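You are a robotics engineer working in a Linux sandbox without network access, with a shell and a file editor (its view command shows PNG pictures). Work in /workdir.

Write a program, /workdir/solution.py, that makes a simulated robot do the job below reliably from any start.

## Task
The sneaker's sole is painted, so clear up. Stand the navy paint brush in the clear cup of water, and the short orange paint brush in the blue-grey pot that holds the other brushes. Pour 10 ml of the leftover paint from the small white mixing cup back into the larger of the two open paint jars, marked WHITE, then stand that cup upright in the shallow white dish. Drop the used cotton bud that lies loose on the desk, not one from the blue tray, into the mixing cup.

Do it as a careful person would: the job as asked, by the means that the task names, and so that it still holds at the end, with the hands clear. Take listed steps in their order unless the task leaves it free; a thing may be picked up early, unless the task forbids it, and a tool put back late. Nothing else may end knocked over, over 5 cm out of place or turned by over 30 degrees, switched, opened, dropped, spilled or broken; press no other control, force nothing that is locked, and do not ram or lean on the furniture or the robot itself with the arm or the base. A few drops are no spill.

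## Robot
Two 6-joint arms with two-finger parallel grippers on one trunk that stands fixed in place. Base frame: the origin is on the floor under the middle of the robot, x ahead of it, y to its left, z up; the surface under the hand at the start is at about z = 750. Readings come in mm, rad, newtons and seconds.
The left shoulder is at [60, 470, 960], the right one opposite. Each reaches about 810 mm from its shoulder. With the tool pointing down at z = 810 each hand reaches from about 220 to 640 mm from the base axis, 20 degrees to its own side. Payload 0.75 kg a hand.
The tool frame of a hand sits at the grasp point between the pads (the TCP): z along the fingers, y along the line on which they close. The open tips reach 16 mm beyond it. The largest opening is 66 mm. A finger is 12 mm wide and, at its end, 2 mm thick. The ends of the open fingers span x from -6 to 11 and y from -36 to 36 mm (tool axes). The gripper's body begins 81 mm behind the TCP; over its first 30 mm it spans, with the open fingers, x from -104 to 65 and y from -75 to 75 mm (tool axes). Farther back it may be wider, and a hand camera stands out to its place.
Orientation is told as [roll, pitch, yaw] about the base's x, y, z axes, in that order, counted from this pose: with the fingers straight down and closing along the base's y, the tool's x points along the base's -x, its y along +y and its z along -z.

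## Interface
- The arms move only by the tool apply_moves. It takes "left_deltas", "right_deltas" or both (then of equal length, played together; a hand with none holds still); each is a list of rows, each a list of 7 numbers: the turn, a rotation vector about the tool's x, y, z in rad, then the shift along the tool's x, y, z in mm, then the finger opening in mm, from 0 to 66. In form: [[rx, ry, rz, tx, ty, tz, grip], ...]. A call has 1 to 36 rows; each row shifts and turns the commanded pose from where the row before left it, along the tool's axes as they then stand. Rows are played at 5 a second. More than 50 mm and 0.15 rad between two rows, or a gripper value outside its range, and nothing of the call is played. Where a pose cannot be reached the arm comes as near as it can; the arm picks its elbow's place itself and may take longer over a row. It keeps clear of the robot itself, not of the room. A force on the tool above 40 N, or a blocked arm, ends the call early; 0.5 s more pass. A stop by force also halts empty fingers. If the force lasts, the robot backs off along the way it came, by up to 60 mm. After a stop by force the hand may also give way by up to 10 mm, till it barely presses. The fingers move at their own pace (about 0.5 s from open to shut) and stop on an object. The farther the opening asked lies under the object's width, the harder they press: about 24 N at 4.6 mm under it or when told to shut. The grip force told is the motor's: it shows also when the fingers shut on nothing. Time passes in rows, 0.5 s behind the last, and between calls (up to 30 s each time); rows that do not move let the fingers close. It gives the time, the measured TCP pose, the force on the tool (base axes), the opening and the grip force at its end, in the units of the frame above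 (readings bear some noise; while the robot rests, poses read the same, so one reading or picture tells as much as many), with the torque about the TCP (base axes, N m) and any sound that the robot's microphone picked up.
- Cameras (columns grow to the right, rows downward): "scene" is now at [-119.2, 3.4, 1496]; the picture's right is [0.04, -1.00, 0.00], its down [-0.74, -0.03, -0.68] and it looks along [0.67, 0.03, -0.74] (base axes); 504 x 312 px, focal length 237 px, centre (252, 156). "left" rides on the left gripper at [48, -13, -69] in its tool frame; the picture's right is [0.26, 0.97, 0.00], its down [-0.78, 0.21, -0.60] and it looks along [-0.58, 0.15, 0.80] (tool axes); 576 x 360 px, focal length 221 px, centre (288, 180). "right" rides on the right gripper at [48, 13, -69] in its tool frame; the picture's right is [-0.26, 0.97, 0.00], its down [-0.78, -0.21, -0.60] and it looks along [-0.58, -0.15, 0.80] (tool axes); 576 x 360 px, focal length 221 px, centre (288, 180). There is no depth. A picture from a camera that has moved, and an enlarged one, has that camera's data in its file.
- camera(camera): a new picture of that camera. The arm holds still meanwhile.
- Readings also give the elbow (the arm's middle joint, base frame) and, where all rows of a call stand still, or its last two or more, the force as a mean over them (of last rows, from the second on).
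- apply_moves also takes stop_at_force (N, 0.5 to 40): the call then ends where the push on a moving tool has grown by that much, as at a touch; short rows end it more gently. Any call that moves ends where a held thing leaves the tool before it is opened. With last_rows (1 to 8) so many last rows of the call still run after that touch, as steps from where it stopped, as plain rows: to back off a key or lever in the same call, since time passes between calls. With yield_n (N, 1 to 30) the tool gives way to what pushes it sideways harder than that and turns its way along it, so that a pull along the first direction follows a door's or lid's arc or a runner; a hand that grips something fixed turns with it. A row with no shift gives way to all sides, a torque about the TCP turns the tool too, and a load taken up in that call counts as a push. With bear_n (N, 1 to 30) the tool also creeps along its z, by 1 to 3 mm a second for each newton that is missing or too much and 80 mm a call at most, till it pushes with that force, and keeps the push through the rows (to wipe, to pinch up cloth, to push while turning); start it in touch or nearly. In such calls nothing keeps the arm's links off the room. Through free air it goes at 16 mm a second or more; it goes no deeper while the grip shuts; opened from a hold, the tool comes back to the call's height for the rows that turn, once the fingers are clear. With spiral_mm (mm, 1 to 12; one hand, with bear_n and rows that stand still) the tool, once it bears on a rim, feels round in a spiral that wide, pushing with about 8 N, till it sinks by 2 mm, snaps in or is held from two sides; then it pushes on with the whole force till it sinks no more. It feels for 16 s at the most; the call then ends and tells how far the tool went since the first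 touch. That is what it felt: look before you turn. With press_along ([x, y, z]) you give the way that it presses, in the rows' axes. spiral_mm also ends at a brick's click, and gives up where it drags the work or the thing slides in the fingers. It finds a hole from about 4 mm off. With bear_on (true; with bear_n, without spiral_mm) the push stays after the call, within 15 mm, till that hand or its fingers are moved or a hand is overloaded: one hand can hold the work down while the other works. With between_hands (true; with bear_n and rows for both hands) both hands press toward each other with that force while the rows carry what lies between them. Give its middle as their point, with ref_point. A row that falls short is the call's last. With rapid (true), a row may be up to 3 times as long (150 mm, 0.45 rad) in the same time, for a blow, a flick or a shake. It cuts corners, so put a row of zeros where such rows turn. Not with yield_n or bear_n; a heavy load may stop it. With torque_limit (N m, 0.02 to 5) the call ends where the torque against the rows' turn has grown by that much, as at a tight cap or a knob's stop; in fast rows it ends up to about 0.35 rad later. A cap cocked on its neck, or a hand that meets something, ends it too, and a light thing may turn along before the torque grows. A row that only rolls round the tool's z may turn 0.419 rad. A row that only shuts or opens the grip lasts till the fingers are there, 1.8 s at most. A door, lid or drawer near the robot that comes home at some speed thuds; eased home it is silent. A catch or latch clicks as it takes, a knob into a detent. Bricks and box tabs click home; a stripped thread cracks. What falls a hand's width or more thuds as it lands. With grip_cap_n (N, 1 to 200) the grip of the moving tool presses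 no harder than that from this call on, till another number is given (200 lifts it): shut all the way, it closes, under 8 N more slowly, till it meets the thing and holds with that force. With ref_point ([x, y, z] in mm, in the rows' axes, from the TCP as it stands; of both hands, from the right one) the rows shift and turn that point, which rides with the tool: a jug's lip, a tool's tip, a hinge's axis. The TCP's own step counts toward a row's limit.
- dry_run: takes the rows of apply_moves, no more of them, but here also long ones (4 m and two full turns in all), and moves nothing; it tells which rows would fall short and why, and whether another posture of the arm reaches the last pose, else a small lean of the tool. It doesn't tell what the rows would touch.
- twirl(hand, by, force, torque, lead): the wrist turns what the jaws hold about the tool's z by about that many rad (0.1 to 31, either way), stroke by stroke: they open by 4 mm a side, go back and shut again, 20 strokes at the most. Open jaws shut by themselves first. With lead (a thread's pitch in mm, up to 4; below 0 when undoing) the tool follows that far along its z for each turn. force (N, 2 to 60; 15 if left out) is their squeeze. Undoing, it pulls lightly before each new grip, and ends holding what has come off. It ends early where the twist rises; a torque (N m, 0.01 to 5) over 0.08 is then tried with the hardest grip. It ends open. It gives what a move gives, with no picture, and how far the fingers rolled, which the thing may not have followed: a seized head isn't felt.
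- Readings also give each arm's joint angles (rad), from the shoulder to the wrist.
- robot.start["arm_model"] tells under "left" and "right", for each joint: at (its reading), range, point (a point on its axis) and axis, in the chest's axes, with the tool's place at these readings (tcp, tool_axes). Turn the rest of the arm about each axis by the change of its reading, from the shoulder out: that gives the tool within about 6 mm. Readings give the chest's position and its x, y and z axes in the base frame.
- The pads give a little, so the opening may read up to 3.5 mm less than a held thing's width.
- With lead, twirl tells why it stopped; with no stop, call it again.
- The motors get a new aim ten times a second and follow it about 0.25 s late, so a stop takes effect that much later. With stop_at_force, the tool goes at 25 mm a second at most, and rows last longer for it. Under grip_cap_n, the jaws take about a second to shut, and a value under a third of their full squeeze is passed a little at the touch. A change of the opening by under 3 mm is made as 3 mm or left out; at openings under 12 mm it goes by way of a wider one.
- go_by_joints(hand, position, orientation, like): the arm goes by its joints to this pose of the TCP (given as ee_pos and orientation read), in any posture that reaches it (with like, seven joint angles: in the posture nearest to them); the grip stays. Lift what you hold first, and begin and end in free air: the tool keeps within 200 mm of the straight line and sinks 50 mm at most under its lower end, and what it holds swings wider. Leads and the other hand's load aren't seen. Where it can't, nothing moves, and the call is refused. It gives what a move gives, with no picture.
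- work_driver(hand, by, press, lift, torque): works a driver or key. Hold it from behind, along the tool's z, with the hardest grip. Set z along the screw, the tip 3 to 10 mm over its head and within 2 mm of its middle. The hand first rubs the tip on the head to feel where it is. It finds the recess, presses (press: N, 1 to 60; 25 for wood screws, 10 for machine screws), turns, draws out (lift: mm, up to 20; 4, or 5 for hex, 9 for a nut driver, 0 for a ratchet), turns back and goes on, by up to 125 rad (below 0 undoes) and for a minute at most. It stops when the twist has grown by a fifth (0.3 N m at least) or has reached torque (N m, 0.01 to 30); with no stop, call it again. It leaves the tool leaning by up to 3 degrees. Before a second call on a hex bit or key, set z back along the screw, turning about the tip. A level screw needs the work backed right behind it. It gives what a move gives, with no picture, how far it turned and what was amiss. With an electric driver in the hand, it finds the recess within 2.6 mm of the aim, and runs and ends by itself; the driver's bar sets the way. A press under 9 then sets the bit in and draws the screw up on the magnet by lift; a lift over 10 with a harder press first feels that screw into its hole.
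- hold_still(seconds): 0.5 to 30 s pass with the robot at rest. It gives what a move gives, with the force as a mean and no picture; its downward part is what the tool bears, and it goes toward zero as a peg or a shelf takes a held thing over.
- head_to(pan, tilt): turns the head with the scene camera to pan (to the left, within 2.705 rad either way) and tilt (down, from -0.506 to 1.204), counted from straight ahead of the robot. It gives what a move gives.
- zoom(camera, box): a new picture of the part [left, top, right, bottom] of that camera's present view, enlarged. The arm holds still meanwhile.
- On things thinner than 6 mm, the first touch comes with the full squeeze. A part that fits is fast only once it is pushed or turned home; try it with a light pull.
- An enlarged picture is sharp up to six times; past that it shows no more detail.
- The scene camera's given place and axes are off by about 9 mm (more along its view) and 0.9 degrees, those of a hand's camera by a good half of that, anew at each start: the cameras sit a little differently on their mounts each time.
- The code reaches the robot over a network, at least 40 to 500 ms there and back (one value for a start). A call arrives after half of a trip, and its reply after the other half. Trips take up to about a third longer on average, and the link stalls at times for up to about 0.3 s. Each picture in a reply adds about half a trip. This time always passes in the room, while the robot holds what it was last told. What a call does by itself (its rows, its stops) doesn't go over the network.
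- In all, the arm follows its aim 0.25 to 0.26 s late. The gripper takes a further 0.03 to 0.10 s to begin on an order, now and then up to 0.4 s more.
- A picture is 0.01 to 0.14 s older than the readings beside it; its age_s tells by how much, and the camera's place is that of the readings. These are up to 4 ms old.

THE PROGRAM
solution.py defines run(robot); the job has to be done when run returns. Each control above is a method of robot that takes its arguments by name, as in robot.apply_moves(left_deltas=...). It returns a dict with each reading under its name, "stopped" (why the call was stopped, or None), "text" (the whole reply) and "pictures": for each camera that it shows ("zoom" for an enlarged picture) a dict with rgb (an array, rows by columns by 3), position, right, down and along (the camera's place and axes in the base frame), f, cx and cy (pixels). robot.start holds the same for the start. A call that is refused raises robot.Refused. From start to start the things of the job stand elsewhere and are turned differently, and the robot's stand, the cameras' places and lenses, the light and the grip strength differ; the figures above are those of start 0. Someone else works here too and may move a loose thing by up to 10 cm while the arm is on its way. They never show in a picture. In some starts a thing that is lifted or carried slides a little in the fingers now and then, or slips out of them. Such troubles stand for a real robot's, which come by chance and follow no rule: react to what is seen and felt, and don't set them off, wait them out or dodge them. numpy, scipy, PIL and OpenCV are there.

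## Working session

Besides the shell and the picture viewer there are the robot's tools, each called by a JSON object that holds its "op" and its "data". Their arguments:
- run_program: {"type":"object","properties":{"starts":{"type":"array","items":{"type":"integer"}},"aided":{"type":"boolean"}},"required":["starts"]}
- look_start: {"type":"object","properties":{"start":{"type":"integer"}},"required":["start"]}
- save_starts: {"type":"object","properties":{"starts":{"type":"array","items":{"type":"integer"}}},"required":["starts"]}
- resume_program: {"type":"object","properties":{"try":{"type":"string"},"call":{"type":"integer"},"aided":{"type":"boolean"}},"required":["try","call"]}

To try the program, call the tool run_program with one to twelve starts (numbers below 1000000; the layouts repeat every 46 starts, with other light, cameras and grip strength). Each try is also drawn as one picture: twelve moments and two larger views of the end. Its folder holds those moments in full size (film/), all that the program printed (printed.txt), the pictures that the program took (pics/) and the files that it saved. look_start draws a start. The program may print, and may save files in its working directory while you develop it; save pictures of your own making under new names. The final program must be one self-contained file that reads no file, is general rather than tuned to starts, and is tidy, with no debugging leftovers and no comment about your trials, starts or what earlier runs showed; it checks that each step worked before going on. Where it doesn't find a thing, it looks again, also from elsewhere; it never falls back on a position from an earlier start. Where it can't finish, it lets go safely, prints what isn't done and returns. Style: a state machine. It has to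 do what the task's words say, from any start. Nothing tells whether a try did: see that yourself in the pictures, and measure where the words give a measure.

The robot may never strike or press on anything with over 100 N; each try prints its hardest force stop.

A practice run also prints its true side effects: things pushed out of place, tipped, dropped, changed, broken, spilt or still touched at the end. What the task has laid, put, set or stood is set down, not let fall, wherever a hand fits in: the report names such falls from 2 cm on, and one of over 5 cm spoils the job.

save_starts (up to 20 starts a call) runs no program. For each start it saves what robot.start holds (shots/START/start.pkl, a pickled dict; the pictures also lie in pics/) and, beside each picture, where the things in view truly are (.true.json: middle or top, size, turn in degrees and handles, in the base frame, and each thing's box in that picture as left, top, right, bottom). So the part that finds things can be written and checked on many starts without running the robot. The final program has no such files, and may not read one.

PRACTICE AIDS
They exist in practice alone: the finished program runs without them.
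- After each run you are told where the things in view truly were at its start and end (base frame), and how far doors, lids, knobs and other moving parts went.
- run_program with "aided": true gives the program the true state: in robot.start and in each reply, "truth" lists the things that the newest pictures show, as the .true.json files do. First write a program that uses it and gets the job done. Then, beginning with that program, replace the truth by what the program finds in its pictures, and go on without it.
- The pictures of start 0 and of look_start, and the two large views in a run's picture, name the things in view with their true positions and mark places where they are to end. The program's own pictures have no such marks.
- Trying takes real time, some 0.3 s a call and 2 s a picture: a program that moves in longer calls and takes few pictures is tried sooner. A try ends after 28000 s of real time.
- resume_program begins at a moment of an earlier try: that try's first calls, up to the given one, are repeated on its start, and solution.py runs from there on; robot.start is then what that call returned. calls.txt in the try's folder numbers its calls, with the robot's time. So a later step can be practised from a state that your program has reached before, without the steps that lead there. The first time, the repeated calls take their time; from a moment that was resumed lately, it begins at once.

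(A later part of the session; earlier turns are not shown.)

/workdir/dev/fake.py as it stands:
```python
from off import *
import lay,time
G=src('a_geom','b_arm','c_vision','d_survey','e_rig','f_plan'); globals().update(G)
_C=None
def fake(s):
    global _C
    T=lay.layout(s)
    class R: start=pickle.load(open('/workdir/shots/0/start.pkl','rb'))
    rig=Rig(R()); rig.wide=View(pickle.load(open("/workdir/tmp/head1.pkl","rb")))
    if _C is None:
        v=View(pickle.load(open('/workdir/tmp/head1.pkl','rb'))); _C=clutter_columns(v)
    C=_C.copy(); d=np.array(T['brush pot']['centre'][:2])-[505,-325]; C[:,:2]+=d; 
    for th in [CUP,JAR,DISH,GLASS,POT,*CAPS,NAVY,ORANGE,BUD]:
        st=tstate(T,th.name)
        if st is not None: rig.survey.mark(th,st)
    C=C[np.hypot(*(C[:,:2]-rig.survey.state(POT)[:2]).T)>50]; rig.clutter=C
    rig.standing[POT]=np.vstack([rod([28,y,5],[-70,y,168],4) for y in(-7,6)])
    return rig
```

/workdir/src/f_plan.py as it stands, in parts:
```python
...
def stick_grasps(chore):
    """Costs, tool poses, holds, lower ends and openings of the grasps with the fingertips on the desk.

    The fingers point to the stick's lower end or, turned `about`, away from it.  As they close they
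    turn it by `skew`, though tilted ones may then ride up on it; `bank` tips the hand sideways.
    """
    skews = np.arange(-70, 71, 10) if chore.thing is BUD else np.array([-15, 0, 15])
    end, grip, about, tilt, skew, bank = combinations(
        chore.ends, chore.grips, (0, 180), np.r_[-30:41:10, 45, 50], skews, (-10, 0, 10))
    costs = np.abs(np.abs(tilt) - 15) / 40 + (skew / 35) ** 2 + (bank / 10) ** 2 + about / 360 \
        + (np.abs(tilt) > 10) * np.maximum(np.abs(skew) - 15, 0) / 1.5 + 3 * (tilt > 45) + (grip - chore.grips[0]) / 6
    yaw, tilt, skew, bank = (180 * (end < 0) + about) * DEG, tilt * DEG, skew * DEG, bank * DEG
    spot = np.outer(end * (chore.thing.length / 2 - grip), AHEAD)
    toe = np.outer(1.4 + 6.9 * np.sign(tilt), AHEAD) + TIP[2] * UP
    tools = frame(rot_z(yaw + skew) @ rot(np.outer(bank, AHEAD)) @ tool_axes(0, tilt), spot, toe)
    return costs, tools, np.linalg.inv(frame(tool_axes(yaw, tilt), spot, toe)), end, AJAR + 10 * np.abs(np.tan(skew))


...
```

```bash
cd /workdir && cat src/h_job.py
```

```text
# ---------------------------------------------------------------------------- the job

DOSE = 10.0              # ml
ML_PER_MM = 1.18         # of paint in the mixing cup
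TRIES = 8                # mishaps after which a chore is given up


class Job:
    """The state machine: each state is a method that gives the next one."""

    def __init__(self, robot):
        self.robot, self.rig = robot, Rig(robot)
        self.planner = Planner(self.rig)
        self.chores, self.undone = list(CHORES), []
        self.on_desk = [CUP, JAR, DISH, GLASS, POT, *CAPS, NAVY, ORANGE]   # what the head looks for
        self.overview = None
        self.hints = {}              # thing: where it was last, if it has been looked for at all
        self.grasp, self.relaying = None, False
        self.way_out = None          # a hand and the pose by which it leaves a tight place
        self.cup_level = self.jar_level = None   # of the paint before any is poured
        self.pours, self.poured = 0, False
        self.mishaps = self.relays = 0

    def run(self):
        state = self.wake
        while state:
            try:
                state = state()
            except (Trouble, self.robot.Refused) as trouble:
                print(f"trouble: {trouble}")
                self.mishaps += 1
                state = self.recover if self.mishaps < 2 * TRIES else None
        for words in self.undone + [chore.words for chore in self.chores]:
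            print(f"not done: {words}")

    @property
    def survey(self):
        return self.rig.survey

    @property
    def chore(self):
        return self.chores[0]

    # -------- finding things

    def wake(self):
        for hand, arm in self.rig.arms.items():
            arm.go_afresh(PARKED[hand])
        self.robot.head_to(pan=0, tilt=0.95)
        self.rig.wide = View(self.robot.camera(camera="scene")["pictures"]["scene"])
        return self.look_over

    def look_over(self):
        """With the arms out of the way, the head finds whatever is not where it was."""
        rig, survey = self.rig, self.survey
        for hand in SIDE:
            rig.park(hand)
        shot, view = rig.head_view(WORK_AREA)
        lost = [thing for thing in self.on_desk if thing not in survey.marks
                or not trace(view, thing, lying_at(survey.state(thing)), 3.0).clear]
        for thing in lost:
            self.forget(thing)
        for thing in lost:
            self.locate(view, thing, find(view, thing, WORK_AREA))
        survey.absorb(shot, [view], lost)
        rig.clutter = clutter_columns(view)
        for thing in survey.marks:
            if isinstance(thing, Round):
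                apart = np.linalg.norm(rig.clutter[:, :2] - survey.state(thing)[:2], axis=1)
                rig.clutter = rig.clutter[apart > thing.girth + 12]
        if POT in lost:
            rig.standing[POT] = ANY_BRUSHES
        self.overview = view
        return self.choose

    def forget(self, thing):
        if thing in self.survey.marks:
            self.hints[thing] = [self.survey.state(thing)[:2]]
            del self.survey.marks[thing]

    def locate(self, view, thing, candidates):
        """Marks a thing at the first of these places that shows it clearly and that no other thing takes."""
        others = [(self.survey.spot(other), other.girth) for other in self.survey.marks if isinstance(other, Round)]
        for score, state in candidates:
            free = all(np.linalg.norm(state[:2] - spot[:2]) > girth for spot, girth in others)
            if free and (thing is not BUD or score > 0.7) and trace(view, thing, lying_at(state), 3.0).clear:
                self.survey.mark(thing, state)
                return True
        return False

    def calibrate(self, hand):
        spots = sorted((self.survey.spot(thing, 30) for thing in self.survey.marks),
                       key=lambda spot: np.linalg.norm(spot[:2] - [380, 150 * SIDE[hand]]))
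        if len(spots) < 4:
            raise Trouble("the head makes out too little on the desk")
        self.rig.calibrate(hand, np.mean(spots[:4], 0))
        return self.choose

    def search(self, thing):
        """Looks for a thing with the hands' cameras: closely where it is suspected, else all over the desk."""
        rig = self.rig
        hints = self.hints.setdefault(thing, []) + [state[:2] for _, state in find(self.overview, thing, WORK_AREA)[:4]]
        sweep = sorted(np.column_stack(combinations((280, 420, 560), range(-450, 451, 150))),
                       key=lambda middle: np.linalg.norm(middle - (self.hints[thing] or [WORK_AREA.middle])[0]))
        while hints or sweep:
            middle, half, distance = (hints.pop(0), 70, 180) if hints else (sweep.pop(0), 115, 260)
            spot, area = np.r_[middle, DESK], Area(middle, (half, half))
            hand = nearer_hand(spot)
            rig.arms[hand].grip = OPEN
            try:
                pose = rig.viewpoint(hand, spot, (0, 50, -50)[self.mishaps % 3] * DEG, -10 * DEG, distance)
            except Trouble:
                continue
            rig.travel(hand, pose)
            view = rig.look(hand, detail=area.corners(0))[-1 if thing is BUD else 0]
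            candidates = find(view, thing, area)
            if self.locate(view, thing, candidates):
                return self.choose
            if half > 100 and thing is BUD:
                hints += [state[:2] for _, state in candidates[:1]]
        if thing is BUD and self.chore.thing is not BUD:
            return self.choose
        self.mishaps += TRIES // 3 + 1
        raise Trouble(f"the {thing.name} is nowhere to be seen")

    def sticks_in(self, hand, vessel, thing, end):
        """Looks into a vessel, from several sides if need be; gives balls round the sticks of this kind in it."""
        rig = self.rig
        rig.arms[hand].grip = OPEN
        for turn, tilt in ((0, 0), (60, -15), (-60, -15), (30, 15)):
            spot = self.survey.spot(vessel, vessel.height)
            rig.travel(hand, rig.viewpoint(hand, spot, turn * DEG, tilt * DEG, 100 + 1.3 * vessel.height))
            whole, close = rig.close_up(hand, vessel, 2.2)
            desk = whole.desk_colour(Area(spot, (150, 150)))
            found = [balls for clarity, balls in leaning_sticks(self.survey.around(vessel, close), desk, vessel, thing, end)
                     if clarity > 0.45]
            if found:
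                return np.vstack(found)
        return NO_LOAD

    def inspect_pot(self):
        self.rig.standing[POT] = self.sticks_in(nearer_hand(self.survey.spot(POT)), POT, OTHER_BRUSH, -1)
        return self.choose

    # -------- choosing and picking up

    def choose(self):
        rig = self.rig
        if not self.chores:
            return None
        if self.mishaps >= TRIES:
            return self.lay_down if rig.held else self.give_up
        for hand in SIDE:
            if hand not in self.survey.tips:
                return partial(self.calibrate, hand)
        chore = self.chore
        pouring = chore.thing is CUP and not self.poured
        for thing in [chore.vessel] + [JAR] * pouring + [chore.thing] * (not rig.held):
            if thing not in self.survey.marks:
                return self.lay_down if rig.held else partial(self.search, thing)
        if POT in self.survey.marks and rig.standing[POT] is ANY_BRUSHES:
            if not rig.held:
                return self.inspect_pot
            if chore.vessel is POT:
                return self.lay_down
        if rig.held:
            return self.delivery()
        if BUD not in self.hints:
            return partial(self.search, BUD)
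        if pouring and self.cup_level is None:
            return self.gauge
        if chore.thing is NAVY and BUD in self.survey.marks:
            self.planner.reserve(CHORES[-1])
        cost, self.grasp = min((self.planner.grasp(hand, chore, True, pouring) for hand in SIDE), key=lambda plan: plan[0])
        self.relaying = False
        if cost > 14 + 10 * self.relays:
            least, grasp = min((self.planner.grasp(hand, chore, False, False) for hand in SIDE), key=lambda plan: plan[0])
            if cost - least > 10 and self.relays < 2:
                self.grasp, self.relaying = grasp, True
        if self.grasp is None:
            raise Trouble(f"no hand can take the {chore.thing.name} where it has to go")
        return self.pick

    def delivery(self):
        if self.relaying:
            return self.lay_down
        if isinstance(self.chore.thing, Stick):
            return self.insert
        return self.stand_cup if self.poured else self.pour

    def pick(self):
        rig, thing, grasp = self.rig, self.chore.thing, self.grasp
        hand, arm = grasp.hand, rig.arms[grasp.hand]

        def taking(height):
            return shifted(lying_at(self.survey.state(thing)) @ grasp.tool, height * UP)

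        arm.grip = OPEN
        rig.travel(hand, taking(APPROACH), within=3)
        rig.look(hand, thing)
        self.way_out = hand, taking(APPROACH + 15)
        arm.set_grip(grasp.opening)
        rig.slide(hand, taking(22), within=2.5)
        if isinstance(thing, Stick):
            rig.slide(hand, taking(7), 6)
            arm.touch_down()
            if abs(grasp.tool[2, 1]) > 0.1:   # the lower finger of a banked hand rises as it closes
                arm.set_grip(grasp.opening - 12)
                arm.touch_down()
            arm.set_grip(0, grip_cap_n=6)
            arm.set_grip(0, grip_cap_n=200)
        else:
            rig.slide(hand, taking(1), 6, within=2.5)
            arm.set_grip(0, grip_cap_n=10)
        rig.held[hand] = thing, grasp.hold
        self.forget(thing)
        if thing in self.on_desk:
            self.on_desk.remove(thing)
        self.leave()
        self.check_hold(rig.picture(hand)[1])
        return self.delivery()

    def leave(self):
        if self.way_out:
            (hand, pose), self.way_out = self.way_out, None
            self.rig.slide(hand, pose, 9)

    def check_hold(self, view, head=None):
        """Makes sure that the thing is in the hand, and finds how it sits there; tells how far its foot has shifted.

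        For a stick that takes the head's picture as well.
        """
        rig, hand = self.rig, self.grasp.hand
        (thing, hold), width = rig.held[hand], rig.arms[hand].width
        views = [view.posed(self.survey.mount(hand))]
        views[0].clear = np.ones_like(view.clear)
        if thing is not CUP:
            rig.mask_fingers(hand, views[0], width)
        if head:
            views.append(head.posed(np.linalg.inv(rig.tool(hand)) @ head.pose))
        clarity, found = fit_hold(views, thing, hold)
        if width < (40 if thing is CUP else 1.5):
            self.let_go(OPEN)
            raise Trouble(f"the {thing.name} is not in the hand")
        foot = np.zeros(3) if thing is CUP else thing.axis(self.grasp.end * thing.length / 2)
        shift = np.linalg.norm(place(found, foot) - place(hold, foot))
        watched = head and views[1].sees(place(found, thing.outline()[0])).mean() > 0.4
        if clarity < 0.4 or not (thing is CUP or watched and shift > 7):
            return 0.0
        rig.held[hand] = thing, found
        return shift

    def let_go(self, opening):
        """Opens the fingers; the thing counts as lying on the desk till it is seen in its vessel."""
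        hand = self.grasp.hand
        thing = self.rig.held.pop(hand)[0]
        if thing is not BUD:
            self.on_desk.append(thing)
        self.rig.arms[hand].set_grip(opening)

    # -------- delivering sticks

    def watch(self, vessel, thing):
        """The head's picture of a vessel and of the stick over it; the vessel must not be gone."""
        spot = self.survey.spot(vessel)
        view = self.rig.head_view(Area(spot, (60, 60)), vessel.height + 0.7 * thing.length)[1]
        seen = trace(view, vessel, lying_at(self.survey.state(vessel)), 5.0)
        if seen.shown > 0.4 and seen.quality < 0.55:
            raise Trouble(f"the {vessel.name} does not show where it was")
        return view

    def insert(self):
        rig, chore, hand = self.rig, self.chore, self.grasp.hand
        for _ in range(4):
            hold = rig.held[hand][1]
            poses = self.planner.insertion(hand, chore, hold, self.grasp.end)[1]
            if poses is None:
                return self.lay_down
            over, low = poses
            rig.travel(hand, over, within=4)
            if not self.check_hold(rig.look(hand)[0], self.watch(chore.vessel, chore.thing)):
                break
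        else:
            raise Trouble(f"the {chore.thing.name} keeps shifting in the fingers")
        self.way_out = hand, over
        rig.slide(hand, low, 8, within=4)
        self.watch(chore.vessel, chore.thing)
        self.let_go(AJAR + 8)
        rig.arms[hand].rest(1.0)
        self.way_out = hand, shifted(low, -55 * low[:3, 2])
        self.leave()
        if chore.thing is NAVY:
            top = heading(bearing(-(low @ hold)[:3, 0]))
            rig.standing[GLASS] = rod(5 * UP - 23 * top, 171 * UP + 87 * top, 12)
        return self.verify_stick

    def verify_stick(self):
        rig, chore = self.rig, self.chore
        found = self.sticks_in(self.grasp.hand, chore.vessel, chore.thing, self.grasp.end)
        if not len(found):
            raise Trouble(f"the {chore.thing.name} does not show in the {chore.vessel.name}")
        rig.standing[chore.vessel] = np.vstack([found, rig.standing[POT]]) if chore.vessel is POT else found
        return self.next_chore

    # -------- pouring

    def gauge(self):
        """Measures the paint in the cup from three sides."""
        rig, views = self.rig, []
        hand = nearer_hand(self.survey.spot(CUP))
        rig.arms[hand].grip = OPEN
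        for turn in (-55, 0, 55):
            rig.travel(hand, rig.viewpoint(hand, self.survey.spot(CUP, 35), turn * DEG, 18 * DEG, 140))
            views.append(self.survey.around(CUP, rig.close_up(hand, CUP)[1]))
        clarity, level = paint_height(views, CUP)
        if clarity < 0.2:
            raise Trouble("the paint's edge in the mixing cup does not show")
        self.cup_level = level
        return self.choose

    def approach(self, vessel, plan):
        """Brings the cup to where its hand sees the vessel over the lip; gives the direction, that pose and the view."""
        rig, hand = self.rig, self.grasp.hand
        way = plan(hand, rig.held[hand][1])[1]
        if way is None:
            raise Trouble(f"the cup cannot be brought to the {vessel.name}")
        yaw, ready = way
        rig.travel(hand, upright(ready) @ np.linalg.inv(rig.held[hand][1]))
        self.way_out = hand, rig.tool(hand)
        self.check_hold(rig.picture(hand)[1])
        self.carry([ready], 12, 4)
        return yaw, ready, self.look_past_cup(vessel)

    def look_past_cup(self, vessel):
        whole, close = self.rig.close_up(self.grasp.hand, vessel, 4.0)
        self.check_hold(whole)
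        return self.survey.around(vessel, close)

    def carry(self, cups, step, within=None, slack=0.25 * DEG):
        """Moves the held cup through these poses."""
        rig, hand = self.rig, self.grasp.hand
        tools = [rig.tool(hand), *(np.array(cups) @ np.linalg.inv(rig.held[hand][1]))]
        path = [q for start, end in itertools.pairwise(tools) for q in rig.straight(hand, start, end)]
        rig.arms[hand].follow(paced(hand, path, step), slack)
        if within:
            rig.arms[hand].settle(path[-1], within)

    def cup_tilt(self):
        hand = self.grasp.hand
        return np.arccos((self.rig.tool(hand) @ self.rig.held[hand][1])[2, 2])

    def pour(self):
        """Tips the cup over the jar to the tilt at which just the rest stays in it; doing so again does no harm."""
        rig, hand, wanted = self.rig, self.grasp.hand, dosing_tilt(self.cup_level)
        yaw, ready, view = self.approach(JAR, self.planner.pour)
        if self.jar_level is None:
            self.jar_level = paint_height([view], JAR)[1]
        arc = partial(tipped, JAR, self.survey.spot(JAR), yaw)
        tilts = np.linspace(READY, wanted - 1.5 * DEG, 9)
        self.carry([arc(tilt) for tilt in tilts[:3]], 12, 3)
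        self.check_hold(rig.picture(hand)[1])
        self.carry([arc(tilt) for tilt in tilts[3:]], 10)
        for _ in range(3):
            self.check_hold(rig.picture(hand)[1])
            if self.cup_tilt() > wanted - 0.7 * DEG:
                break
            self.carry([arc(wanted)], 10, slack=0.6 * DEG)
        rig.arms[hand].rest(5)
        self.carry([*map(arc, tilts[-2::-1]), ready], 14, 4)
        self.pours += 1
        risen = paint_height([self.look_past_cup(JAR)], JAR)[1] - self.jar_level
        self.leave()
        if risen < 3 and self.pours < 2:
            return self.pour
        self.poured, self.mishaps = True, 0
        return self.stand_cup

    def stand_cup(self):
        rig, hand = self.rig, self.grasp.hand
        yaw = self.approach(DISH, self.planner.setting)[0]
        spot = self.survey.spot(DISH)
        self.carry([frame(rot_z(yaw), spot + 50 * UP)], 12, 3)
        self.way_out = hand, rig.tool(hand)
        self.check_hold(rig.picture(hand)[1])
        self.carry([frame(rot_z(yaw), spot + 20 * UP)], 8, 2)
        toe = place(np.linalg.inv(rig.held[hand][1]), finger_corners(52, 1))[:, 2].min()
        self.carry([frame(rot_z(yaw), spot + max(DISH.bore[0][0] - 0.5, DISH.height + 5 - toe) * UP)], 4)
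        self.let_go(59)
        rig.slide(hand, shifted(rig.tool(hand), 12 * UP), 6)
        rig.arms[hand].grip = OPEN
        self.survey.mark(CUP_IN_DISH, self.survey.state(DISH))
        self.way_out = hand, shifted(rig.tool(hand), 45 * UP)
        self.leave()
        return self.verify_cup

    def verify_cup(self):
        """Sees, from several sides if need be, that the cup stands in the dish and that the dose has left it."""
        rig, hand, survey = self.rig, self.grasp.hand, self.survey
        spot, floor = survey.spot(DISH), DISH.bore[0][0]
        for turn in (0, 60, -60):
            rig.travel(hand, rig.viewpoint(hand, spot + 40 * UP, turn * DEG, 3 * DEG, 150))
            view = rig.look(hand, detail=spot + hull(CUP_IN_DISH) * [1.3, 1.3, 1.1])[1]
            cup = trace(view, CUP_IN_DISH, lying_at(survey.state(DISH)), 8.0)
            level = paint_height([survey.around(CUP_IN_DISH, view)], CUP_IN_DISH)[1] - floor
            view.hide(survey.spot(CUP_IN_DISH, floor) + hull(CUP), 1)
            if cup.clear and trace(view, DISH, lying_at(survey.state(DISH)), 5.0).clear:
                break
        else:
            del survey.marks[CUP_IN_DISH]
            raise Trouble("the cup does not show in the dish")
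        dose = ML_PER_MM * (self.cup_level - level)
        if abs(dose - DOSE) > 0.3 * DOSE:
            self.undone.append(f"pour {DOSE:.0f} ml of paint back; about {dose:.0f} ml seem to have left the cup")
        del survey.marks[DISH]
        self.on_desk[self.on_desk.index(DISH)] = CUP_IN_DISH
        return self.next_chore

    # -------- going on

    def lay_down(self):
        """Lays the thing on a free place of the desk, from where it is easier to take."""
        rig, hand = self.rig, self.grasp.hand
        thing, hold = rig.held[hand]
        state = self.planner.laying(self.grasp, self.chore, hold)[1]
        if state is None:
            raise Trouble(f"there is no place to lay the {thing.name} down")
        low = lying_at(state) @ np.linalg.inv(hold)
        rig.travel(hand, shifted(low, APPROACH * UP), within=4)
        rig.look(hand)
        self.way_out = hand, shifted(low, (APPROACH + 15) * UP)
        rig.slide(hand, shifted(low, 12 * UP), 8, within=3)
        rig.slide(hand, shifted(low, (thing is not CUP) * 2 * UP), 4)
        self.let_go(self.grasp.opening)
        self.survey.mark(thing, state)
        self.relays += 1
        self.leave()
        return self.look_over

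    def next_chore(self):
        thing = self.chores.pop(0).thing
        if thing in self.on_desk and thing not in self.survey.marks:
            self.on_desk.remove(thing)
        self.rig.shunned.clear()
        self.mishaps = self.relays = 0
        return self.look_over

    def give_up(self):
        self.undone.append(self.chore.words)
        return self.next_chore

    def recover(self):
        """Gets clear, sees whether the thing is still in the hand, and takes stock of the desk."""
        rig = self.rig
        rig.shunned += [rig.tool(hand) for hand in SIDE if not rig.is_parked(hand)]
        self.leave()
        for hand in list(rig.held):
            self.check_hold(rig.picture(hand)[1])
        if self.chores and self.chore.thing is BUD:
            self.forget(BUD)
        return self.look_over


def dosing_tilt(level):
    """The tilt at which the dose has run out of a cup that was filled to this height."""
    return (76 + 3.1 * (21.3 - level)) * DEG


def nearer_hand(spot):
    return "left" if spot[1] > 0 else "right"


def run(robot):
    Job(robot).run()
```

```bash
cd /workdir && sed -n 296,330p src/c_vision.py; cat dev/rec.py dev/replay.py; cat tmp/rt.py tmp/td.py; ls runs | tail -30; grep -n "enlarged(hand, view, detail" src/e_rig.py
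```

```text
    sigmas = np.hypot(0.5 / view.f, 0.4 / depth) * np.where(is_stick & (widths == 0), 2.5, 1)
    return Trace(own[good], normals[good], offsets[good], sigmas[good], shown.mean(),
                 clarity[rows, bins[best]].mean(), lengths[best] * pitch / np.median(scale))


def find_round(view, thing, area):
    """Places that show this round thing's circle and colour."""
    grid = Grid(area.middle, DESK + thing.level, np.add(area.half, thing.radius), 1.0)
    flat, known = view.flatten(view.log, grid)
    field = edge_field(flat @ np.float32(CHANNEL[thing.colour]), CONTRAST.get(thing.colour, 0.15)) * known
    span = np.arange(-int(thing.radius) - 3, int(thing.radius) + 4)
    spots = span + 1j * span[:, None]
    ring = np.exp(-0.5 * (np.abs(spots) - thing.radius) ** 2)
    ring = ring / ring.sum() * np.exp(2j * np.angle(spots))
    score = sum(cv2.filter2D(np.float32(part(field)), -1, np.float32(part(ring)), borderType=cv2.BORDER_CONSTANT)
                for part in (np.real, np.imag))
    desk, inside = view.desk_colour(area), spots[np.abs(spots) < 0.8 * thing.radius]
    found = []
    for row, column in peaks(score, 25, 9):
        middle = grid.point(row, column)
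        if area.holds(middle):
            rows = np.clip(row + inside.imag.astype(int), 0, flat.shape[0] - 1)
            columns = np.clip(column + inside.real.astype(int), 0, flat.shape[1] - 1)
            disc = flat[rows, columns][known[rows, columns]]
            if len(disc) > len(inside) / 2 and HAS_COLOUR[thing.colour](*(np.median(disc, 0) - desk)):
                found.append((score[row, column], np.r_[middle[:2], 0.0]))
    return found


def find_lines(area, level, step, turn, reach, rate):
    """The best lines in an area, as (score, state); `rate(grid)` scores those along a grid's rows."""
    found = []
    for yaw in np.arange(0, np.pi, turn):
        grid = Grid(area.middle, DESK + level, np.abs(rot_z(yaw)[:2, :2]) @ area.half + reach, step, yaw)
        score = rate(grid)
import pickle, time
class Rec:
    def __init__(s,robot):
        s._r=robot; s.start=robot.start; s.Refused=robot.Refused; s.log=[('start',{},robot.start)]; s.tag=''; s.truth={}
        s._t(robot.start)
    def _t(s,o):
        for t in o.get('truth') or []: s.truth[t['name']]=t
    def __getattr__(s,name):
        def f(**k):
            o=getattr(s._r,name)(**k); o['tag']=s.tag; s.log.append((name,k,o)); s._t(o)
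            return o
        return f
    def save(s): pickle.dump(s.log,open('log.pkl','wb'))
np.set_printoptions(precision=2,suppress=True,linewidth=200)
# feeds a logged run to the current code; moves jump to the state before the next picture
from off import *
class Done(BaseException): pass
class Replay:
    class Refused(Exception): pass
    def __init__(s,L,stop=10**9): s.L=L; s.i=0; s.start=L[0][2]; s.stop=stop
    def __getattr__(s,name):
        def f(**k):
            L=s.L; j=s.i+1
            if name in('camera','zoom'):
                while j<len(L) and not L[j][2].get('pictures'): j+=1
                if j>=min(len(L),s.stop) or L[j][0]!=name or L[j][1]['camera']!=k['camera']: print('diverged at',j,name,k); raise Done
                s.i=j; return dict(L[j][2])
            while j<len(L) and not L[j][2].get('pictures'): j+=1
            j=min(j,len(L))-1
            while 'left_ee_pos' not in L[j][2]: j-=1
            return dict(L[j][2],stopped=None,text='')
        return f
def build(*extra):
    import os; os.makedirs('/tmp/rp',exist_ok=True); os.chdir('/tmp/rp'); g={}
    for n in sorted(glob.glob('/workdir/src/[a-h]_*.py'))+['/workdir/dev/'+e for e in extra]: exec(compile(open(n).read(),n,'exec'),g)
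    return g
from replay import *
G=build('rec.py','j1.py'); L=load(sys.argv[1]); R=Replay(L,int(sys.argv[2]))
globals().update({k:v for k,v in G.items() if k not in('run','note')})
_r=Rig.route
def route(self,hand,goal,level=False):
    try: return _r(self,hand,goal,level)
    except Trouble:
        pickle.dump(dict(x=1),open('/tmp/x.pkl','wb'))
        start, obstacles, load = self.tool(hand), self.obstacles(), self.load(hand)
        print('start',start[:3,3],self.joints(hand,start),'goal',goal[:3,3],self.joints(hand,goal))
        def room(q):
            tool = forward(hand, q + self.survey.offsets(hand))
            lowest = min([place(tool, TIP * [0, 0, 1])[2], *(place(tool, load[:, :3])[:, 2] - load[:, 3])])
            return min(self.clearance(hand, q, obstacles, load=load), lowest - DESK)
        print('ends',[room(self.joints(hand,p)) for p in(start,goal)])
        for height in (0, 850, 890, 930, 970, 1010, 1060, 1120):
            up, over = (self.raised(hand, pose, height) if height else pose for pose in (start, goal))
            for middle in self.swing(hand, up, over, level):
                path = self.straight(hand, start, up)[:-1] + middle + self.straight(hand, over, goal)[1:]
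                P=np.array(path); rr=[room(q) for q in path]
                print(height,'jr %.2f'%joint_room(P).min(),np.argmin(np.minimum(P-JOINT_LOW,JOINT_HIGH-P).min(0)),'jump %.2f'%np.abs(np.diff(P,axis=0)).max(),'room %.0f'%min(rr),np.argmin(rr),len(rr),forward(hand,P[np.argmin(rr)])[:3,3])
        raise Done
Rig.route=route
try: G['run'](R)
except Done: pass
# every stick grasp: steps of the touch, closing, and the stick's true place in the tool frame
from off import *
G=src(*ALL); globals().update(G)
for run in sys.argv[1:]:
    L=load(run); off={}; o_=''
    for i,(n,k,o) in enumerate(L):
        h='left' if 'left_deltas' in k else 'right'; tag=o.get('tag','')
        if n=='apply_moves' and tag.startswith('pick') and 'cup' not in tag and ('touch' in tag or o_):
            def T(o): return forward(h,readq(G,o,h)+off[h])
            def toe(o): return place(T(o),[[x,y*(o[h+'_grip_width']/2+2),16] for x in(-5.5,8.3) for y in(-1,1)])[:,2].min()-750
            def st(o):
                t=[t for t in o.get('truth',[]) if {'nav':'navy','ora':'orange','bud':'cotton bud'}[tag[5:8]] in t['name']]
                if not t: return ''
                a=np.linalg.inv(T(o)); c=place(a,t[0]['centre']); d=a[:3,:3]@heading(np.radians(t[0]['yaw'])); s=(np.array([1.4,0,16])-c)@d
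                return 'y%.0f' %(c+s*d)[1]
            if not o_: a=T(last); o_='%s %d %s t%.0f b%.0f %s z%.1f(%.0f)'%(run[-2:],i,tag[5:8],np.degrees(np.arcsin(-a[2,0])),np.degrees(np.arcsin(a[2,1])),st(last),toe(last),last[h+'_contact_force'][2])
            if 'touch' in tag: o_+=' %.1f(%.0f)'%(toe(o),o[h+'_contact_force'][2])
            elif 'set_grip' in tag and not o['stopped']: o_+=' W%.1f z%.1f %s'%(o[h+'_grip_width'],toe(o),st(o))
            else: print(o_,'| up W%.1f'%o[h+'_grip_width'],'STOP'*bool(o['stopped']),st(o)); o_=''
        if 'left_ee_pos' in o: last=o
        if 'note' in o and 'tools' in o['note']:
            for hh in SIDE: off[hh]=inverse(hh,o['note']['tools'][hh])-readq(G,last,hh)
007_start0
008_start1
008_start2
008_start3
009_start2
010_start0
010_start2
011_start2
012_start2
013_start0
013_start1
013_start3
014_start0
014_start1
014_start2
014_start4
014_start5
014_start6
015_start1
016_start5
017_start5
018_start5
019_start0
019_start12
019_start3
019_start4
019_start6
019_start7
019_start8
019_start9
291:        views = [view] if detail is None else [view, self.enlarged(hand, view, detail, most)]
```

View /workdir/start0/pics/000_scene.png

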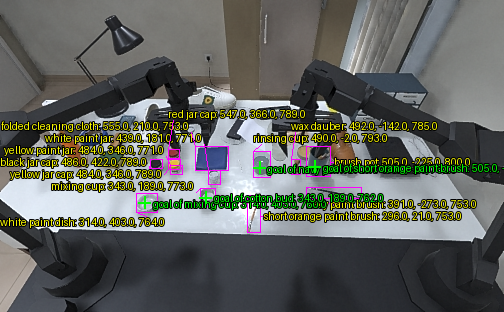

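```bash
cd /workdir && ./py tmp/td.py 019_start0 019_start3 019_start4 019_start6 019_start7 019_start8 019_start9 019_start12 2>&1 | cut -c1-260
```

```text
t0 55 nav t40 b0 y-8 z6.4(5) 4.3(6) 2.1(6) -0.3(9) -0.4(13) -0.4(4) W5.2 z-0.4 y-4 W4.6 z-0.4 y-4 | up W4.6  y-5
t0 99 ora t10 b-0 y6 z7.2(5) 1.7(5) 1.5(5) 1.3(0) W4.4 z2.1 y4 | up W0.0 STOP y4
t0 119 ora t10 b-0 y4 z9.1(4) 7.0(5) 4.2(5) 2.2(5) 1.6(5) -0.8(4) -1.0(5) -1.0(3) W5.6 z-1.3 y3 W5.0 z-1.3 y2 | up W5.0  y2
t0 245 bud t10 b10 y-11 z8.3(5) 6.7(5) 4.8(6) 2.8(5) 1.4(6) 1.3(9) 1.3(5) W15.8 z1.2 y-6 1.2(7) 1.2(2) W4.2 z1.2 y-5 W3.8 z1.2 y-5 | up W3.8  y-5
t3 56 nav t20 b-10 y-3 z5.3(6) 3.6(6) 1.3(6) -0.9(6) -0.9(12) -1.0(1) W15.1 z0.3 y-2 0.2(6) 0.6(-3) W2.9 z3.1 y-2 | up W0.0 STOP y-3
t3 81 nav t0 b-0 y5 z8.7(7) 6.6(7) 4.3(6) 1.4(6) 0.1(7) -0.3(13) -0.4(1) W5.2 z-0.5 y5 W4.7 z-0.5 y4 | up W4.7  y5
t3 121 ora t-21 b0 y3 z4.6(4) 3.3(5) 2.3(4) 0.4(5) -1.2(8) -1.2(10) -1.2(3) W6.0 z-1.3 y3 W5.5 z-1.3 y3 | up W5.5  y3
t3 246 bud t40 b0 y-5 z9.6(6) 5.7(7) 5.1(6) 2.4(5) 0.6(7) 0.5(9) 0.6(4) W4.4 z0.9 y-3 W4.4 z0.9 y-3 | up W4.4  y-4
t4 52 nav t-30 b0 y4 z7.1(5) 5.3(5) 3.6(4) 1.3(6) -1.5(7) -1.6(9) -1.6(4) W5.4 z-1.6 y4 W4.8 z-1.6 y3 | up W4.8  y4
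t4 92 ora t40 b0 y0 z5.7(6) 3.9(7) 1.9(6) 0.6(10) 0.6(18) 0.5(-1) W5.8 z0.5 y5 W4.8 z0.4 y4 | up W4.8  y5
t4 212 bud t46 b0 y-4 z10.6(6) 7.3(6) 5.2(6) 1.0(7) 1.0(7) 1.0(1) W4.2 z-1.6 y-4 W3.5 z-1.5 y-4 | up W3.5  y-4
t6 55 nav t40 b0 y40 z6.7(7) 4.6(7) 2.9(7) 0.0(8) -1.5(8) -1.6(12) -1.6(3) W0.0 z-1.5 y41 W0.0 z-1.4 y41 | up W0.0  y39
t6 81 nav t30 b-0 y-0 z6.8(6) 5.5(5) 2.7(6) 0.3(7) -0.1(11) -0.1(-1) W5.9 z0.0 y1 W5.5 z-0.0 y1 | up W5.5  y1
t6 118 ora t-0 b-0 y3 z6.5(6) 4.7(6) 2.4(6) -0.3(5) -1.8(5) -3.3(8) -3.4(13) -3.3(3) W5.9 z-3.1 y3 W5.9 z-3.1 y3 | up W5.9  y4
t6 235 bud t40 b-0 y3 z5.2(6) 2.7(6) 0.9(8) 0.3(6) 0.2(9) 0.3(3) W4.4 z0.4 y5 W3.7 z0.4 y5 | up W3.7  y3
t7 55 nav t10 b-10 y3 z5.5(6) 3.1(5) 1.2(8) -0.9(7) -1.1(15) -1.0(1) W15.1 z0.1 y3 -0.3(4) 0.0(-7) W4.3 z2.2 y2 W4.3 z2.3 y2 | up W0.0 STOP y1
t7 83 nav t-10 b10 y-2 z3.7(5) 3.0(6) 0.4(7) -0.8(12) -0.9(19) -0.8(-2) W14.2 z0.5 y-2 0.4(2) 0.8(-7) W5.3 z1.7 y-1 W4.6 z1.8 y-1 | up W4.6  y-1
t7 127 ora t-29 b10 y-2 z3.1(6) 1.9(6) 1.8(5) 1.7(1) W14.6 z2.3 y-2 2.3(3) 2.7(-0) W0.0 z5.3 y-3 W0.0 z5.3 y-3 | up W0.0  y-13
t7 156 ora t10 b-10 y-2 z5.5(5) 3.0(5) 1.1(6) -1.0(5) -2.0(7) -1.9(10) -2.0(3) W14.9 z-1.1 y-3 -1.5(4) -1.6(-1) W5.5 z-0.6 y-0 W4.8 z-0.5 y-1 | up W4.8  y-0
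t7 591 bud t9 b-0 y3 z3.7(6) 2.1(5) 0.5(5) -1.7(6) -2.2(7) -2.2(10) -2.2(4) W4.3 z-2.1 y3 W4.3 z-2.1 y3 | up W4.3  y3
t8 51 nav t-21 b0 y3 z6.7(6) 4.4(6) 2.6(6) 0.2(6) -0.1(9) 0.1(0) W5.6 z0.2 y3 W5.6 z0.1 y3 | up W5.6  y3
t8 322 bud t30 b-0 y4 z6.6(6) 4.5(6) 4.9(6) 4.7(2) | up W0.0 STOP y3
t8 346 bud t-29 b10 y-2 z1.2(5) 1.0(6) 0.7(3) W11.8 z-0.5 y-2 -0.5(4) -0.3(2) W0.0 z2.2 y-2 W0.0 z2.2 y-2 | up W0.0  y-7
t8 376 bud t20 b0 y1 z10.7(5) 6.8(5) 5.0(5) 4.9(5) 4.5(3) W0.0 z3.1 y2 W0.0 z3.1 y2 | up W0.0  y4
t8 404 bud t-20 b-10 y-1 z7.2(5) 4.6(5) 4.4(5) 4.1(2) W13.9 z4.6 y-1 4.5(3) 4.3(0) W0.0 z5.3 y-1 W0.0 z5.4 y-1 | up W0.0  y0
t8 435 bud t20 b10 y3 z1.9(6) -0.5(8) -0.5(9) -0.5(5) W11.8 z-0.3 y5 -0.3(6) -0.3(2) W4.7 z-0.2 y3 W3.7 z-0.2 y3 | up W3.7  y3
t9 51 nav t20 b10 y-8 z3.9(7) 1.4(5) 0.1(15) -0.1(22) 0.1(-7) W14.2 z1.0 y-8 1.3(6) 1.4(-10) W0.0 z5.2 y-6 W0.0 z5.2 y-6 | up W0.0  y-10
t9 79 nav t0 b-10 y5 z4.7(6) 2.6(7) 0.5(7) 0.4(16) 0.4(-2) W14.8 z1.6 y5 0.6(6) 0.1(19) 0.1(27) 0.4(-9) W5.2 z1.3 y5 W4.6 z1.5 y4 | up W4.6  y4
t9 128 ora t-30 b1 y-5 z8.1(4) 6.2(6) 5.0(5) 1.9(5) -0.5(6) -2.2(5) -2.5(8) -2.5(3) W4.9 z-2.4 y-2 W4.3 z-2.3 y-2 | up W4.3  y-2
t9 164 ora t20 b-0 y5 z5.6(4) 3.8(5) 1.9(4) -0.4(5) -1.5(4) -1.7(9) -1.7(4) W5.5 z-1.7 y4 W4.9 z-1.7 y4 | up W4.9  y5
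12 72 nav t20 b-0 y2 z6.7(6) 4.5(6) 2.4(6) 0.2(5) -0.9(12) -0.9(18) -0.9(2) W5.5 z-0.9 y1 W5.5 z-0.9 y1 | up W5.5  y1
12 115 ora t10 b0 y-3 z7.9(5) 6.1(6) 4.5(5) 1.6(5) -0.7(5) -1.8(9) -1.8(14) -1.8(3) W5.8 z-1.7 y-0 W5.0 z-1.7 y0 | up W5.0  y-0
12 251 bud t30 b-10 y5 z6.0(5) 4.3(5) 2.4(5) -0.1(5) -1.2(7) -1.1(8) -1.1(3) W14.0 z-0.1 y5 -0.1(4) 0.6(3) W0.0 z3.5 y-3 W0.0 z3.3 y-4 | up W0.0  y-5
12 289 bud t50 b-0 y-5 z5.2(8) 3.9(6) 1.3(8) 0.6(10) 0.6(10) 0.6(-1) W4.2 z1.1 y-2 W3.6 z0.7 y-3 | up W3.6  y-3
```

```bash
cd /workdir && for s in 0 6 3 4 12; do echo "-- $s"; grep -E "level|tilt [0-9.]+$" runs/019_start$s/dbg.txt | grep -v hold | cut -c1-140; cat runs/019_start$s/printed.txt | cut -c1-150; done
```

```text
-- 0
   level cup [ 0.55 21.3 ] [ 0.57 21.3 ] [ 0.52 21.3 ] [ 0.55 21.7 ]
   tilt 76.0
   level jar [ 0.36 28.5 ]
   level jar [ 0.35 38.  ]
   level cupd [ 0.4 17.2]
trouble: the right arm was stopped: stopped in row 2 (right hand): the held thing left the tool; the commanded pose is now the measured one
not done: pour 10 ml of paint back; about 14 ml seem to have left the cup
-- 6
   level cup [ 0.46 21.5 ] [ 0.5 21.7] [ 0.38 21.5 ] [ 0.52 21.9 ]
   tilt 75.4
   level jar [ 0.21 28.5 ]
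   level jar [ 0.43 37.5 ]
   level cupd [ 0.3 14.1]
trouble: the navy brush is not in the hand
not done: pour 10 ml of paint back; about 18 ml seem to have left the cup
-- 3
   level cup [ 0.53 21.7 ] [ 0.52 21.3 ] [ 0.54 21.7 ] [ 0.55 22.  ]
   tilt 74.8
   level jar [ 0.19 28.2 ]
   level jar [ 0.42 36.2 ]
   level cupd [ 0.7 23.2]
trouble: the right arm was stopped: stopped in row 2 (right hand): the held thing left the tool; the commanded pose is now the measured one
-- 4
   level cup [ 0.48 20.5 ] [ 0.55 21.6 ] [ 0.46 20.3 ] [ 0.53 20.1 ]
   tilt 78.5
   level jar [ 0.18 28.5 ]
   level jar [ 0.44 38.  ]
   level cupd [ 0.52 20.  ]
-- 12
   level cup [ 0.35 21.1 ] [ 0.4 21. ] [ 0.64 21.9 ] [ 0.18 -2.8 ]
   tilt 76.6
   level jar [ 0.18 28.7 ]
   level jar [ 0.46 37.9 ]
   level cupd [ 0.32 20.2 ]
trouble: the cotton bud does not show where it was
trouble: the cotton bud is not in the hand
trouble: no clear way for the left arm
```

```bash
cd /workdir && cat tmp/pl.py; ls shots | tr '\n' ' '; ls tmp | tr '\n' ' '; time ./py tmp/pl.py "range(30)" 2>&1 | cut -c1-200
```

```text
from fake import *
def d(g): return 't%.0f b%.0f s%.0f'%(-np.degrees(np.arcsin(g.tool[2,0])),np.degrees(np.arcsin(g.tool[2,1])),np.degrees(np.arctan((g.opening-AJAR)/10)))
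for s in eval(sys.argv[1]):
    rig=fake(s); P=Planner(rig); S=rig.survey; o=f'{s:2d}'; t0=time.time()
    for ch in CHORES:
        if ch.thing not in S.marks: continue
        if ch.thing is NAVY and BUD in S.marks: P.reserve(CHORES[-1])
        for it in range(2):
            c,g=min((P.grasp(h,ch,True,True) for h in SIDE),key=lambda p:p[0])
            if c<14: break
            c0,g0=min((P.grasp(h,ch,False,True) for h in SIDE),key=lambda p:p[0])
            if g0 is None: o+=' | NONE'; g=None; break
            if c-c0<10: break
            cl,st=P.laying(g0,ch,g0.hold); o+=f' | RELAY({c:.1f}) {g0.hand[0]} {c0:.1f} {d(g0)} lay {cl:.1f}'; S.mark(ch.thing,st)
        if g is not None:
            o+=f' | {g.hand[0]} {c:.1f}'
            if isinstance(ch.thing,Stick):
                tool=P.insertion(g.hand,ch,g.hold,g.end)[1][1]; up=-g.end*(tool@g.hold)[:3,0]; az=np.arctan2(up[1],up[0]); o+=' '+d(g)+' az%.0f'%np.degrees(az)*(ch.thing is NAVY)
                if ch.thing is NAVY: rig.standing[GLASS]=rod(-25*heading(az)+5*UP,87*heading(az)+171*UP,5)
        del S.marks[ch.thing]
        if ch.thing is CUP: S.mark(CUP_IN_DISH,S.state(DISH))
    print(o,' %.0fs'%(time.time()-t0),flush=True)
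0 1 10 11 12 13 14 15 16 17 18 19 2 20 21 22 23 24 25 26 27 28 29 3 4 5 6 7 8 9 004_start0.res 004_start0_left.jit 004_start0_left.png 004_start0_right.jit 004_start0_right.png 004_start17.res 004_start17_left.jit 004_start17_left.png 004_start17_right.jit 004_start17_right.png a.png b.png b1.py b2.py ba.py bd0.py bd1.py bd2.py bf.py bl.py buds.pkl c.png c1.py c_new.py cv.py d1.py dq_004_start0_left.png dq_004_start0_right.png dq_004_start17_left.png dq_004_start17_right.png e.py e1.py e2.py e3.py e4.py g4.py h1.py h2.py hb2.py hd.py hd2.py head0.pkl head1.pkl head2.pkl head3.pkl head4.pkl head5.pkl l1.py l2.py l3.py lag.py lay.py lev_008_start1.png lev_008_start2.png lev_008_start3.png lev_009_start2.png ln.py m.png mont.py o.txt o1.txt o17.txt o2.txt o3.txt of.py pl.py pl2.py ps.py q.py r1.py r2.py rt.py s1.py s2.py s3.py t.py t2.py t3.py t4.py t5.py t6.py tb.py td.py tips_008_start1_left.pkl tips_008_start2_left.pkl tips_008_start3_left.pkl tips_010_start0_left.pkl tips_010_start0_right.pkl tips_010_start2_left.pkl tips_010_start2_right.pkl tips_013_start0_left.pkl tips_013_start0_right.pkl tips_013_start1_left.pkl tips_013_start1_right.pkl tips_013_start3_left.pkl tips_013_start3_right.pkl tp.py tr.py tt.py v1.py v2.py v3.py v4.py v5.py v6.py v7.py v8.py v9.py  0 | r 1.9 t40 b0 s0 az-150 | r 6.1 t10 b0 s15 | l 0.0 | l 5.8 t10 b10 s20  7s
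 1 | r 1.9 t40 b0 s0 az-150 | r 3.8 t40 b0 s0 | l 0.1 | r 8.4 t20 b10 s0  6s
 2 | r 3.0 t20 b-10 s15 az180 | r 5.4 t10 b0 s15 | l 0.0 | l 3.4 t40 b0 s10  5s
 3 | r 3.4 t20 b-10 s15 az165 | r 5.2 t-20 b0 s0 | l 0.2 | l 3.4 t40 b0 s10  5s
 4 | r 3.8 t-20 b0 s0 az-150 | r 4.8 t39 b10 s15 | l 0.6 | l 5.0 t45 b0 s10  5s
 5 | r 1.8 t30 b0 s15 az0 | r 5.9 t20 b10 s15 | l 2.1 | l 2.8 t40 b0 s10  7s
 6 | r 1.2 t30 b0 s0 az15 | r 8.5 t0 b0 s0 | l 0.2  4s
 7 | r 4.5 t10 b-10 s15 az0 | r 9.9 t-20 b10 s15 | l 0.4 | l 4.0 t20 b0 s0  10s
 8 | r 2.4 t-30 b0 s15 az-45 | RELAY(inf) r 6.2 t44 b10 s15 lay 2.1 | r 3.9 t45 b0 s15 | l 0.1 | l 10.0 t29 b-10 s20  6s
 9 | r 5.4 t20 b10 s15 az-30 | r 4.1 t40 b0 s15 | l 3.1 | r 3.6 t40 b0 s10  9s
10 | r 2.3 t-30 b0 s0 az-15 | r 6.1 t10 b0 s15 | l 0.1 | r 4.1 t30 b0 s0  6s
11 | r 2.5 t40 b0 s0 az-75 | r 5.2 t10 b0 s0 | l 0.7 | l 5.9 t10 b-10 s0  7s
12 | r 5.0 t40 b0 s0 az-120 | r 4.8 t10 b0 s0 | l 0.1 | r 9.5 t29 b-10 s10  7s
13 | r 2.2 t30 b0 s0 az-150 | r 4.8 t39 b10 s15 | l 0.1 | r 6.2 t40 b0 s10  8s
14 | r 7.1 t20 b-10 s0 az180 | r 6.1 t44 b-10 s0 | l 0.0 | l 4.3 t39 b10 s10  9s
15 | r 1.9 t-30 b0 s0 az15 | r 6.8 t10 b0 s15 | l 0.7 | l 4.9 t40 b0 s10  7s
16 | r 5.1 t10 b-10 s15 az0 | r 4.1 t40 b0 s15 | l 0.1 | l 3.5 t40 b0 s10  9s
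17 | r 2.8 t30 b0 s15 az-15 | r 3.8 t40 b0 s15 | l 0.0 | l 7.5 t10 b10 s40  6s
18 | r 1.6 t-20 b0 s0 az90 | RELAY(inf) l 0.2 t20 b0 s0 lay 1.9 | r 4.5 t20 b0 s0 | l 2.4  4s
19 | r 3.1 t30 b0 s15 az-150 | r 5.8 t29 b-10 s15 | l 0.1 | l 6.7 t10 b10 s20  8s
20 | r 2.3 t40 b0 s0 az-60 | r 7.2 t-10 b-10 s15 | l 0.1 | l 5.2 t20 b-10 s10  6s
21 | r 1.3 t30 b0 s0 az165 | r 4.8 t40 b0 s15 | l 0.5 | l 3.5 t40 b0 s0  6s
22 | r 3.2 t20 b-10 s15 az-150 | r 4.7 t20 b0 s0 | l 0.0 | l 7.2 t39 b-10 s20  7s
23 | r 6.4 t10 b-10 s15 az-150 | r 6.5 t10 b-10 s15 | l 0.4 | r 10.5 t45 b0 s10  5s
24 | r 2.2 t-10 b0 s15 az75 | r 4.6 t20 b0 s15 | l 1.1  5s
25 | l 1.2 t20 b0 s0 az-135 | r 4.7 t20 b0 s15 | l 0.0  3s
26 | r 1.3 t30 b0 s0 az180 | RELAY(inf) r 1.1 t20 b0 s15 lay 1.6 | r 4.0 t45 b0 s0 | l 1.2 | l 3.8 t20 b0 s0  10s
27 | r 1.3 t30 b0 s0 az180 | r 8.1 t10 b0 s15 | l 0.2 | l 2.9 t40 b0 s0  11s
28 | r 4.8 t10 b0 s15 az-15 | r 4.1 t30 b0 s15 | l 0.1 | l 3.7 t40 b0 s10  7s
29 | r 1.7 t-20 b0 s0 az15 | r 7.1 t-10 b-10 s15 | l 0.0  4s
real	3m22.368s
user	3m12.802s
sys	0m0.592s
```

```bash
cd /workdir && cp src/f_plan.py /tmp/f_plan_bank.py && sed -i 's/skews, (-10, 0, 10))/skews, (0,))/' src/f_plan.py && (./py tmp/pl.py "[0,1,2,3,4,5,7,8,9,11,12]" > /tmp/o1.txt 2>&1 & ./py tmp/pl.py "[13,14,16,17,19,20,22,23,29]" > /tmp/o2.txt 2>&1; wait; cat /tmp/o1.txt /tmp/o2.txt | cut -c1-200); cp /tmp/f_plan_bank.py src/f_plan.py; cat dev/fake.py
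```

```text
 0 | r 2.1 t40 b0 s0 az-30 | r 6.1 t10 b0 s15 | l 0.0 | l 6.8 t10 b0 s30  5s
 1 | r 1.9 t40 b0 s0 az-150 | r 3.8 t40 b0 s0 | l 0.1 | r 10.1 t10 b0 s0  4s
 2 | r 4.3 t20 b0 s15 az180 | r 5.4 t10 b0 s15 | l 0.0 | l 3.4 t40 b0 s10  5s
 3 | r 3.7 t0 b0 s0 az165 | r 5.2 t-20 b0 s0 | l 0.2 | l 3.4 t40 b0 s10  6s
 4 | r 3.8 t-20 b0 s0 az-150 | r 5.0 t40 b0 s15 | l 0.6 | l 5.0 t45 b0 s10  7s
 5 | r 1.8 t30 b0 s15 az0 | r 6.5 t20 b0 s15 | l 2.1 | l 2.8 t40 b0 s10  9s
 7 | r 5.7 t0 b0 s15 az30 | NONE | l 0.4 | l 4.0 t20 b0 s0  4s
 8 | r 2.4 t-30 b0 s15 az-45 | NONE | l 0.1 | RELAY(18.0) r 1.9 t30 b0 s10 lay 2.0 | l 3.3 t20 b0 s0  5s
 9 | r 6.5 t-10 b0 s15 az-30 | r 4.1 t40 b0 s15 | l 3.1 | r 3.6 t40 b0 s10  8s
11 | r 2.5 t40 b0 s0 az-75 | r 5.2 t10 b0 s0 | l 0.7 | l 5.9 t45 b0 s10  5s
12 | r 1.7 t20 b0 s0 az180 | r 5.3 t10 b0 s15 | l 0.1 | NONE  3s
13 | r 2.2 t30 b0 s0 az-150 | r 6.1 t40 b0 s15 | l 0.1 | r 6.2 t40 b0 s10  6s
14 | r 9.3 t0 b0 s15 az-15 | r 4.0 t45 b0 s0 | l 0.0 | l 4.5 t40 b0 s10  8s
16 | r 6.5 t10 b0 s15 az-0 | r 4.1 t40 b0 s15 | l 0.1 | l 3.5 t40 b0 s10  11s
17 | r 2.8 t30 b0 s15 az-15 | r 3.8 t40 b0 s15 | l 0.0 | l 8.0 t10 b0 s50  6s
19 | r 3.1 t30 b0 s15 az-150 | r 6.1 t10 b0 s15 | l 0.1 | l 10.8 t10 b0 s50  5s
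20 | r 2.3 t40 b0 s0 az-60 | r 7.6 t10 b0 s15 | l 0.1 | l 5.5 t30 b0 s10  6s
22 | r 4.7 t10 b0 s15 az-30 | r 4.7 t20 b0 s0 | l 0.0 | RELAY(15.6) r 4.1 t20 b0 s10 lay 2.1 | l 3.4 t20 b0 s0  10s
23 | r 8.2 t0 b0 s15 az-165 | r 7.2 t10 b0 s15 | l 0.7 | r 10.5 t45 b0 s10  4s
29 | r 1.7 t-20 b0 s0 az15 | r 7.6 t0 b0 s15 | l 0.0  4s
from off import *
import lay,time
G=src('a_geom','b_arm','c_vision','d_survey','e_rig','f_plan'); globals().update(G)
_C=None
def fake(s):
    global _C
    T=lay.layout(s)
    class R: start=pickle.load(open('/workdir/shots/0/start.pkl','rb'))
    rig=Rig(R()); rig.wide=View(pickle.load(open("/workdir/tmp/head1.pkl","rb")))
    if _C is None:
        v=View(pickle.load(open('/workdir/tmp/head1.pkl','rb'))); _C=clutter_columns(v)
    C=_C.copy(); d=np.array(T['brush pot']['centre'][:2])-[505,-325]; C[:,:2]+=d; 
    for th in [CUP,JAR,DISH,GLASS,POT,*CAPS,NAVY,ORANGE,BUD]:
        st=tstate(T,th.name)
        if st is not None: rig.survey.mark(th,st)
    C=C[np.hypot(*(C[:,:2]-rig.survey.state(POT)[:2]).T)>50]; rig.clutter=C
    rig.standing[POT]=np.vstack([rod([28,y,5],[-70,y,168],4) for y in(-7,6)])
    return rig
```

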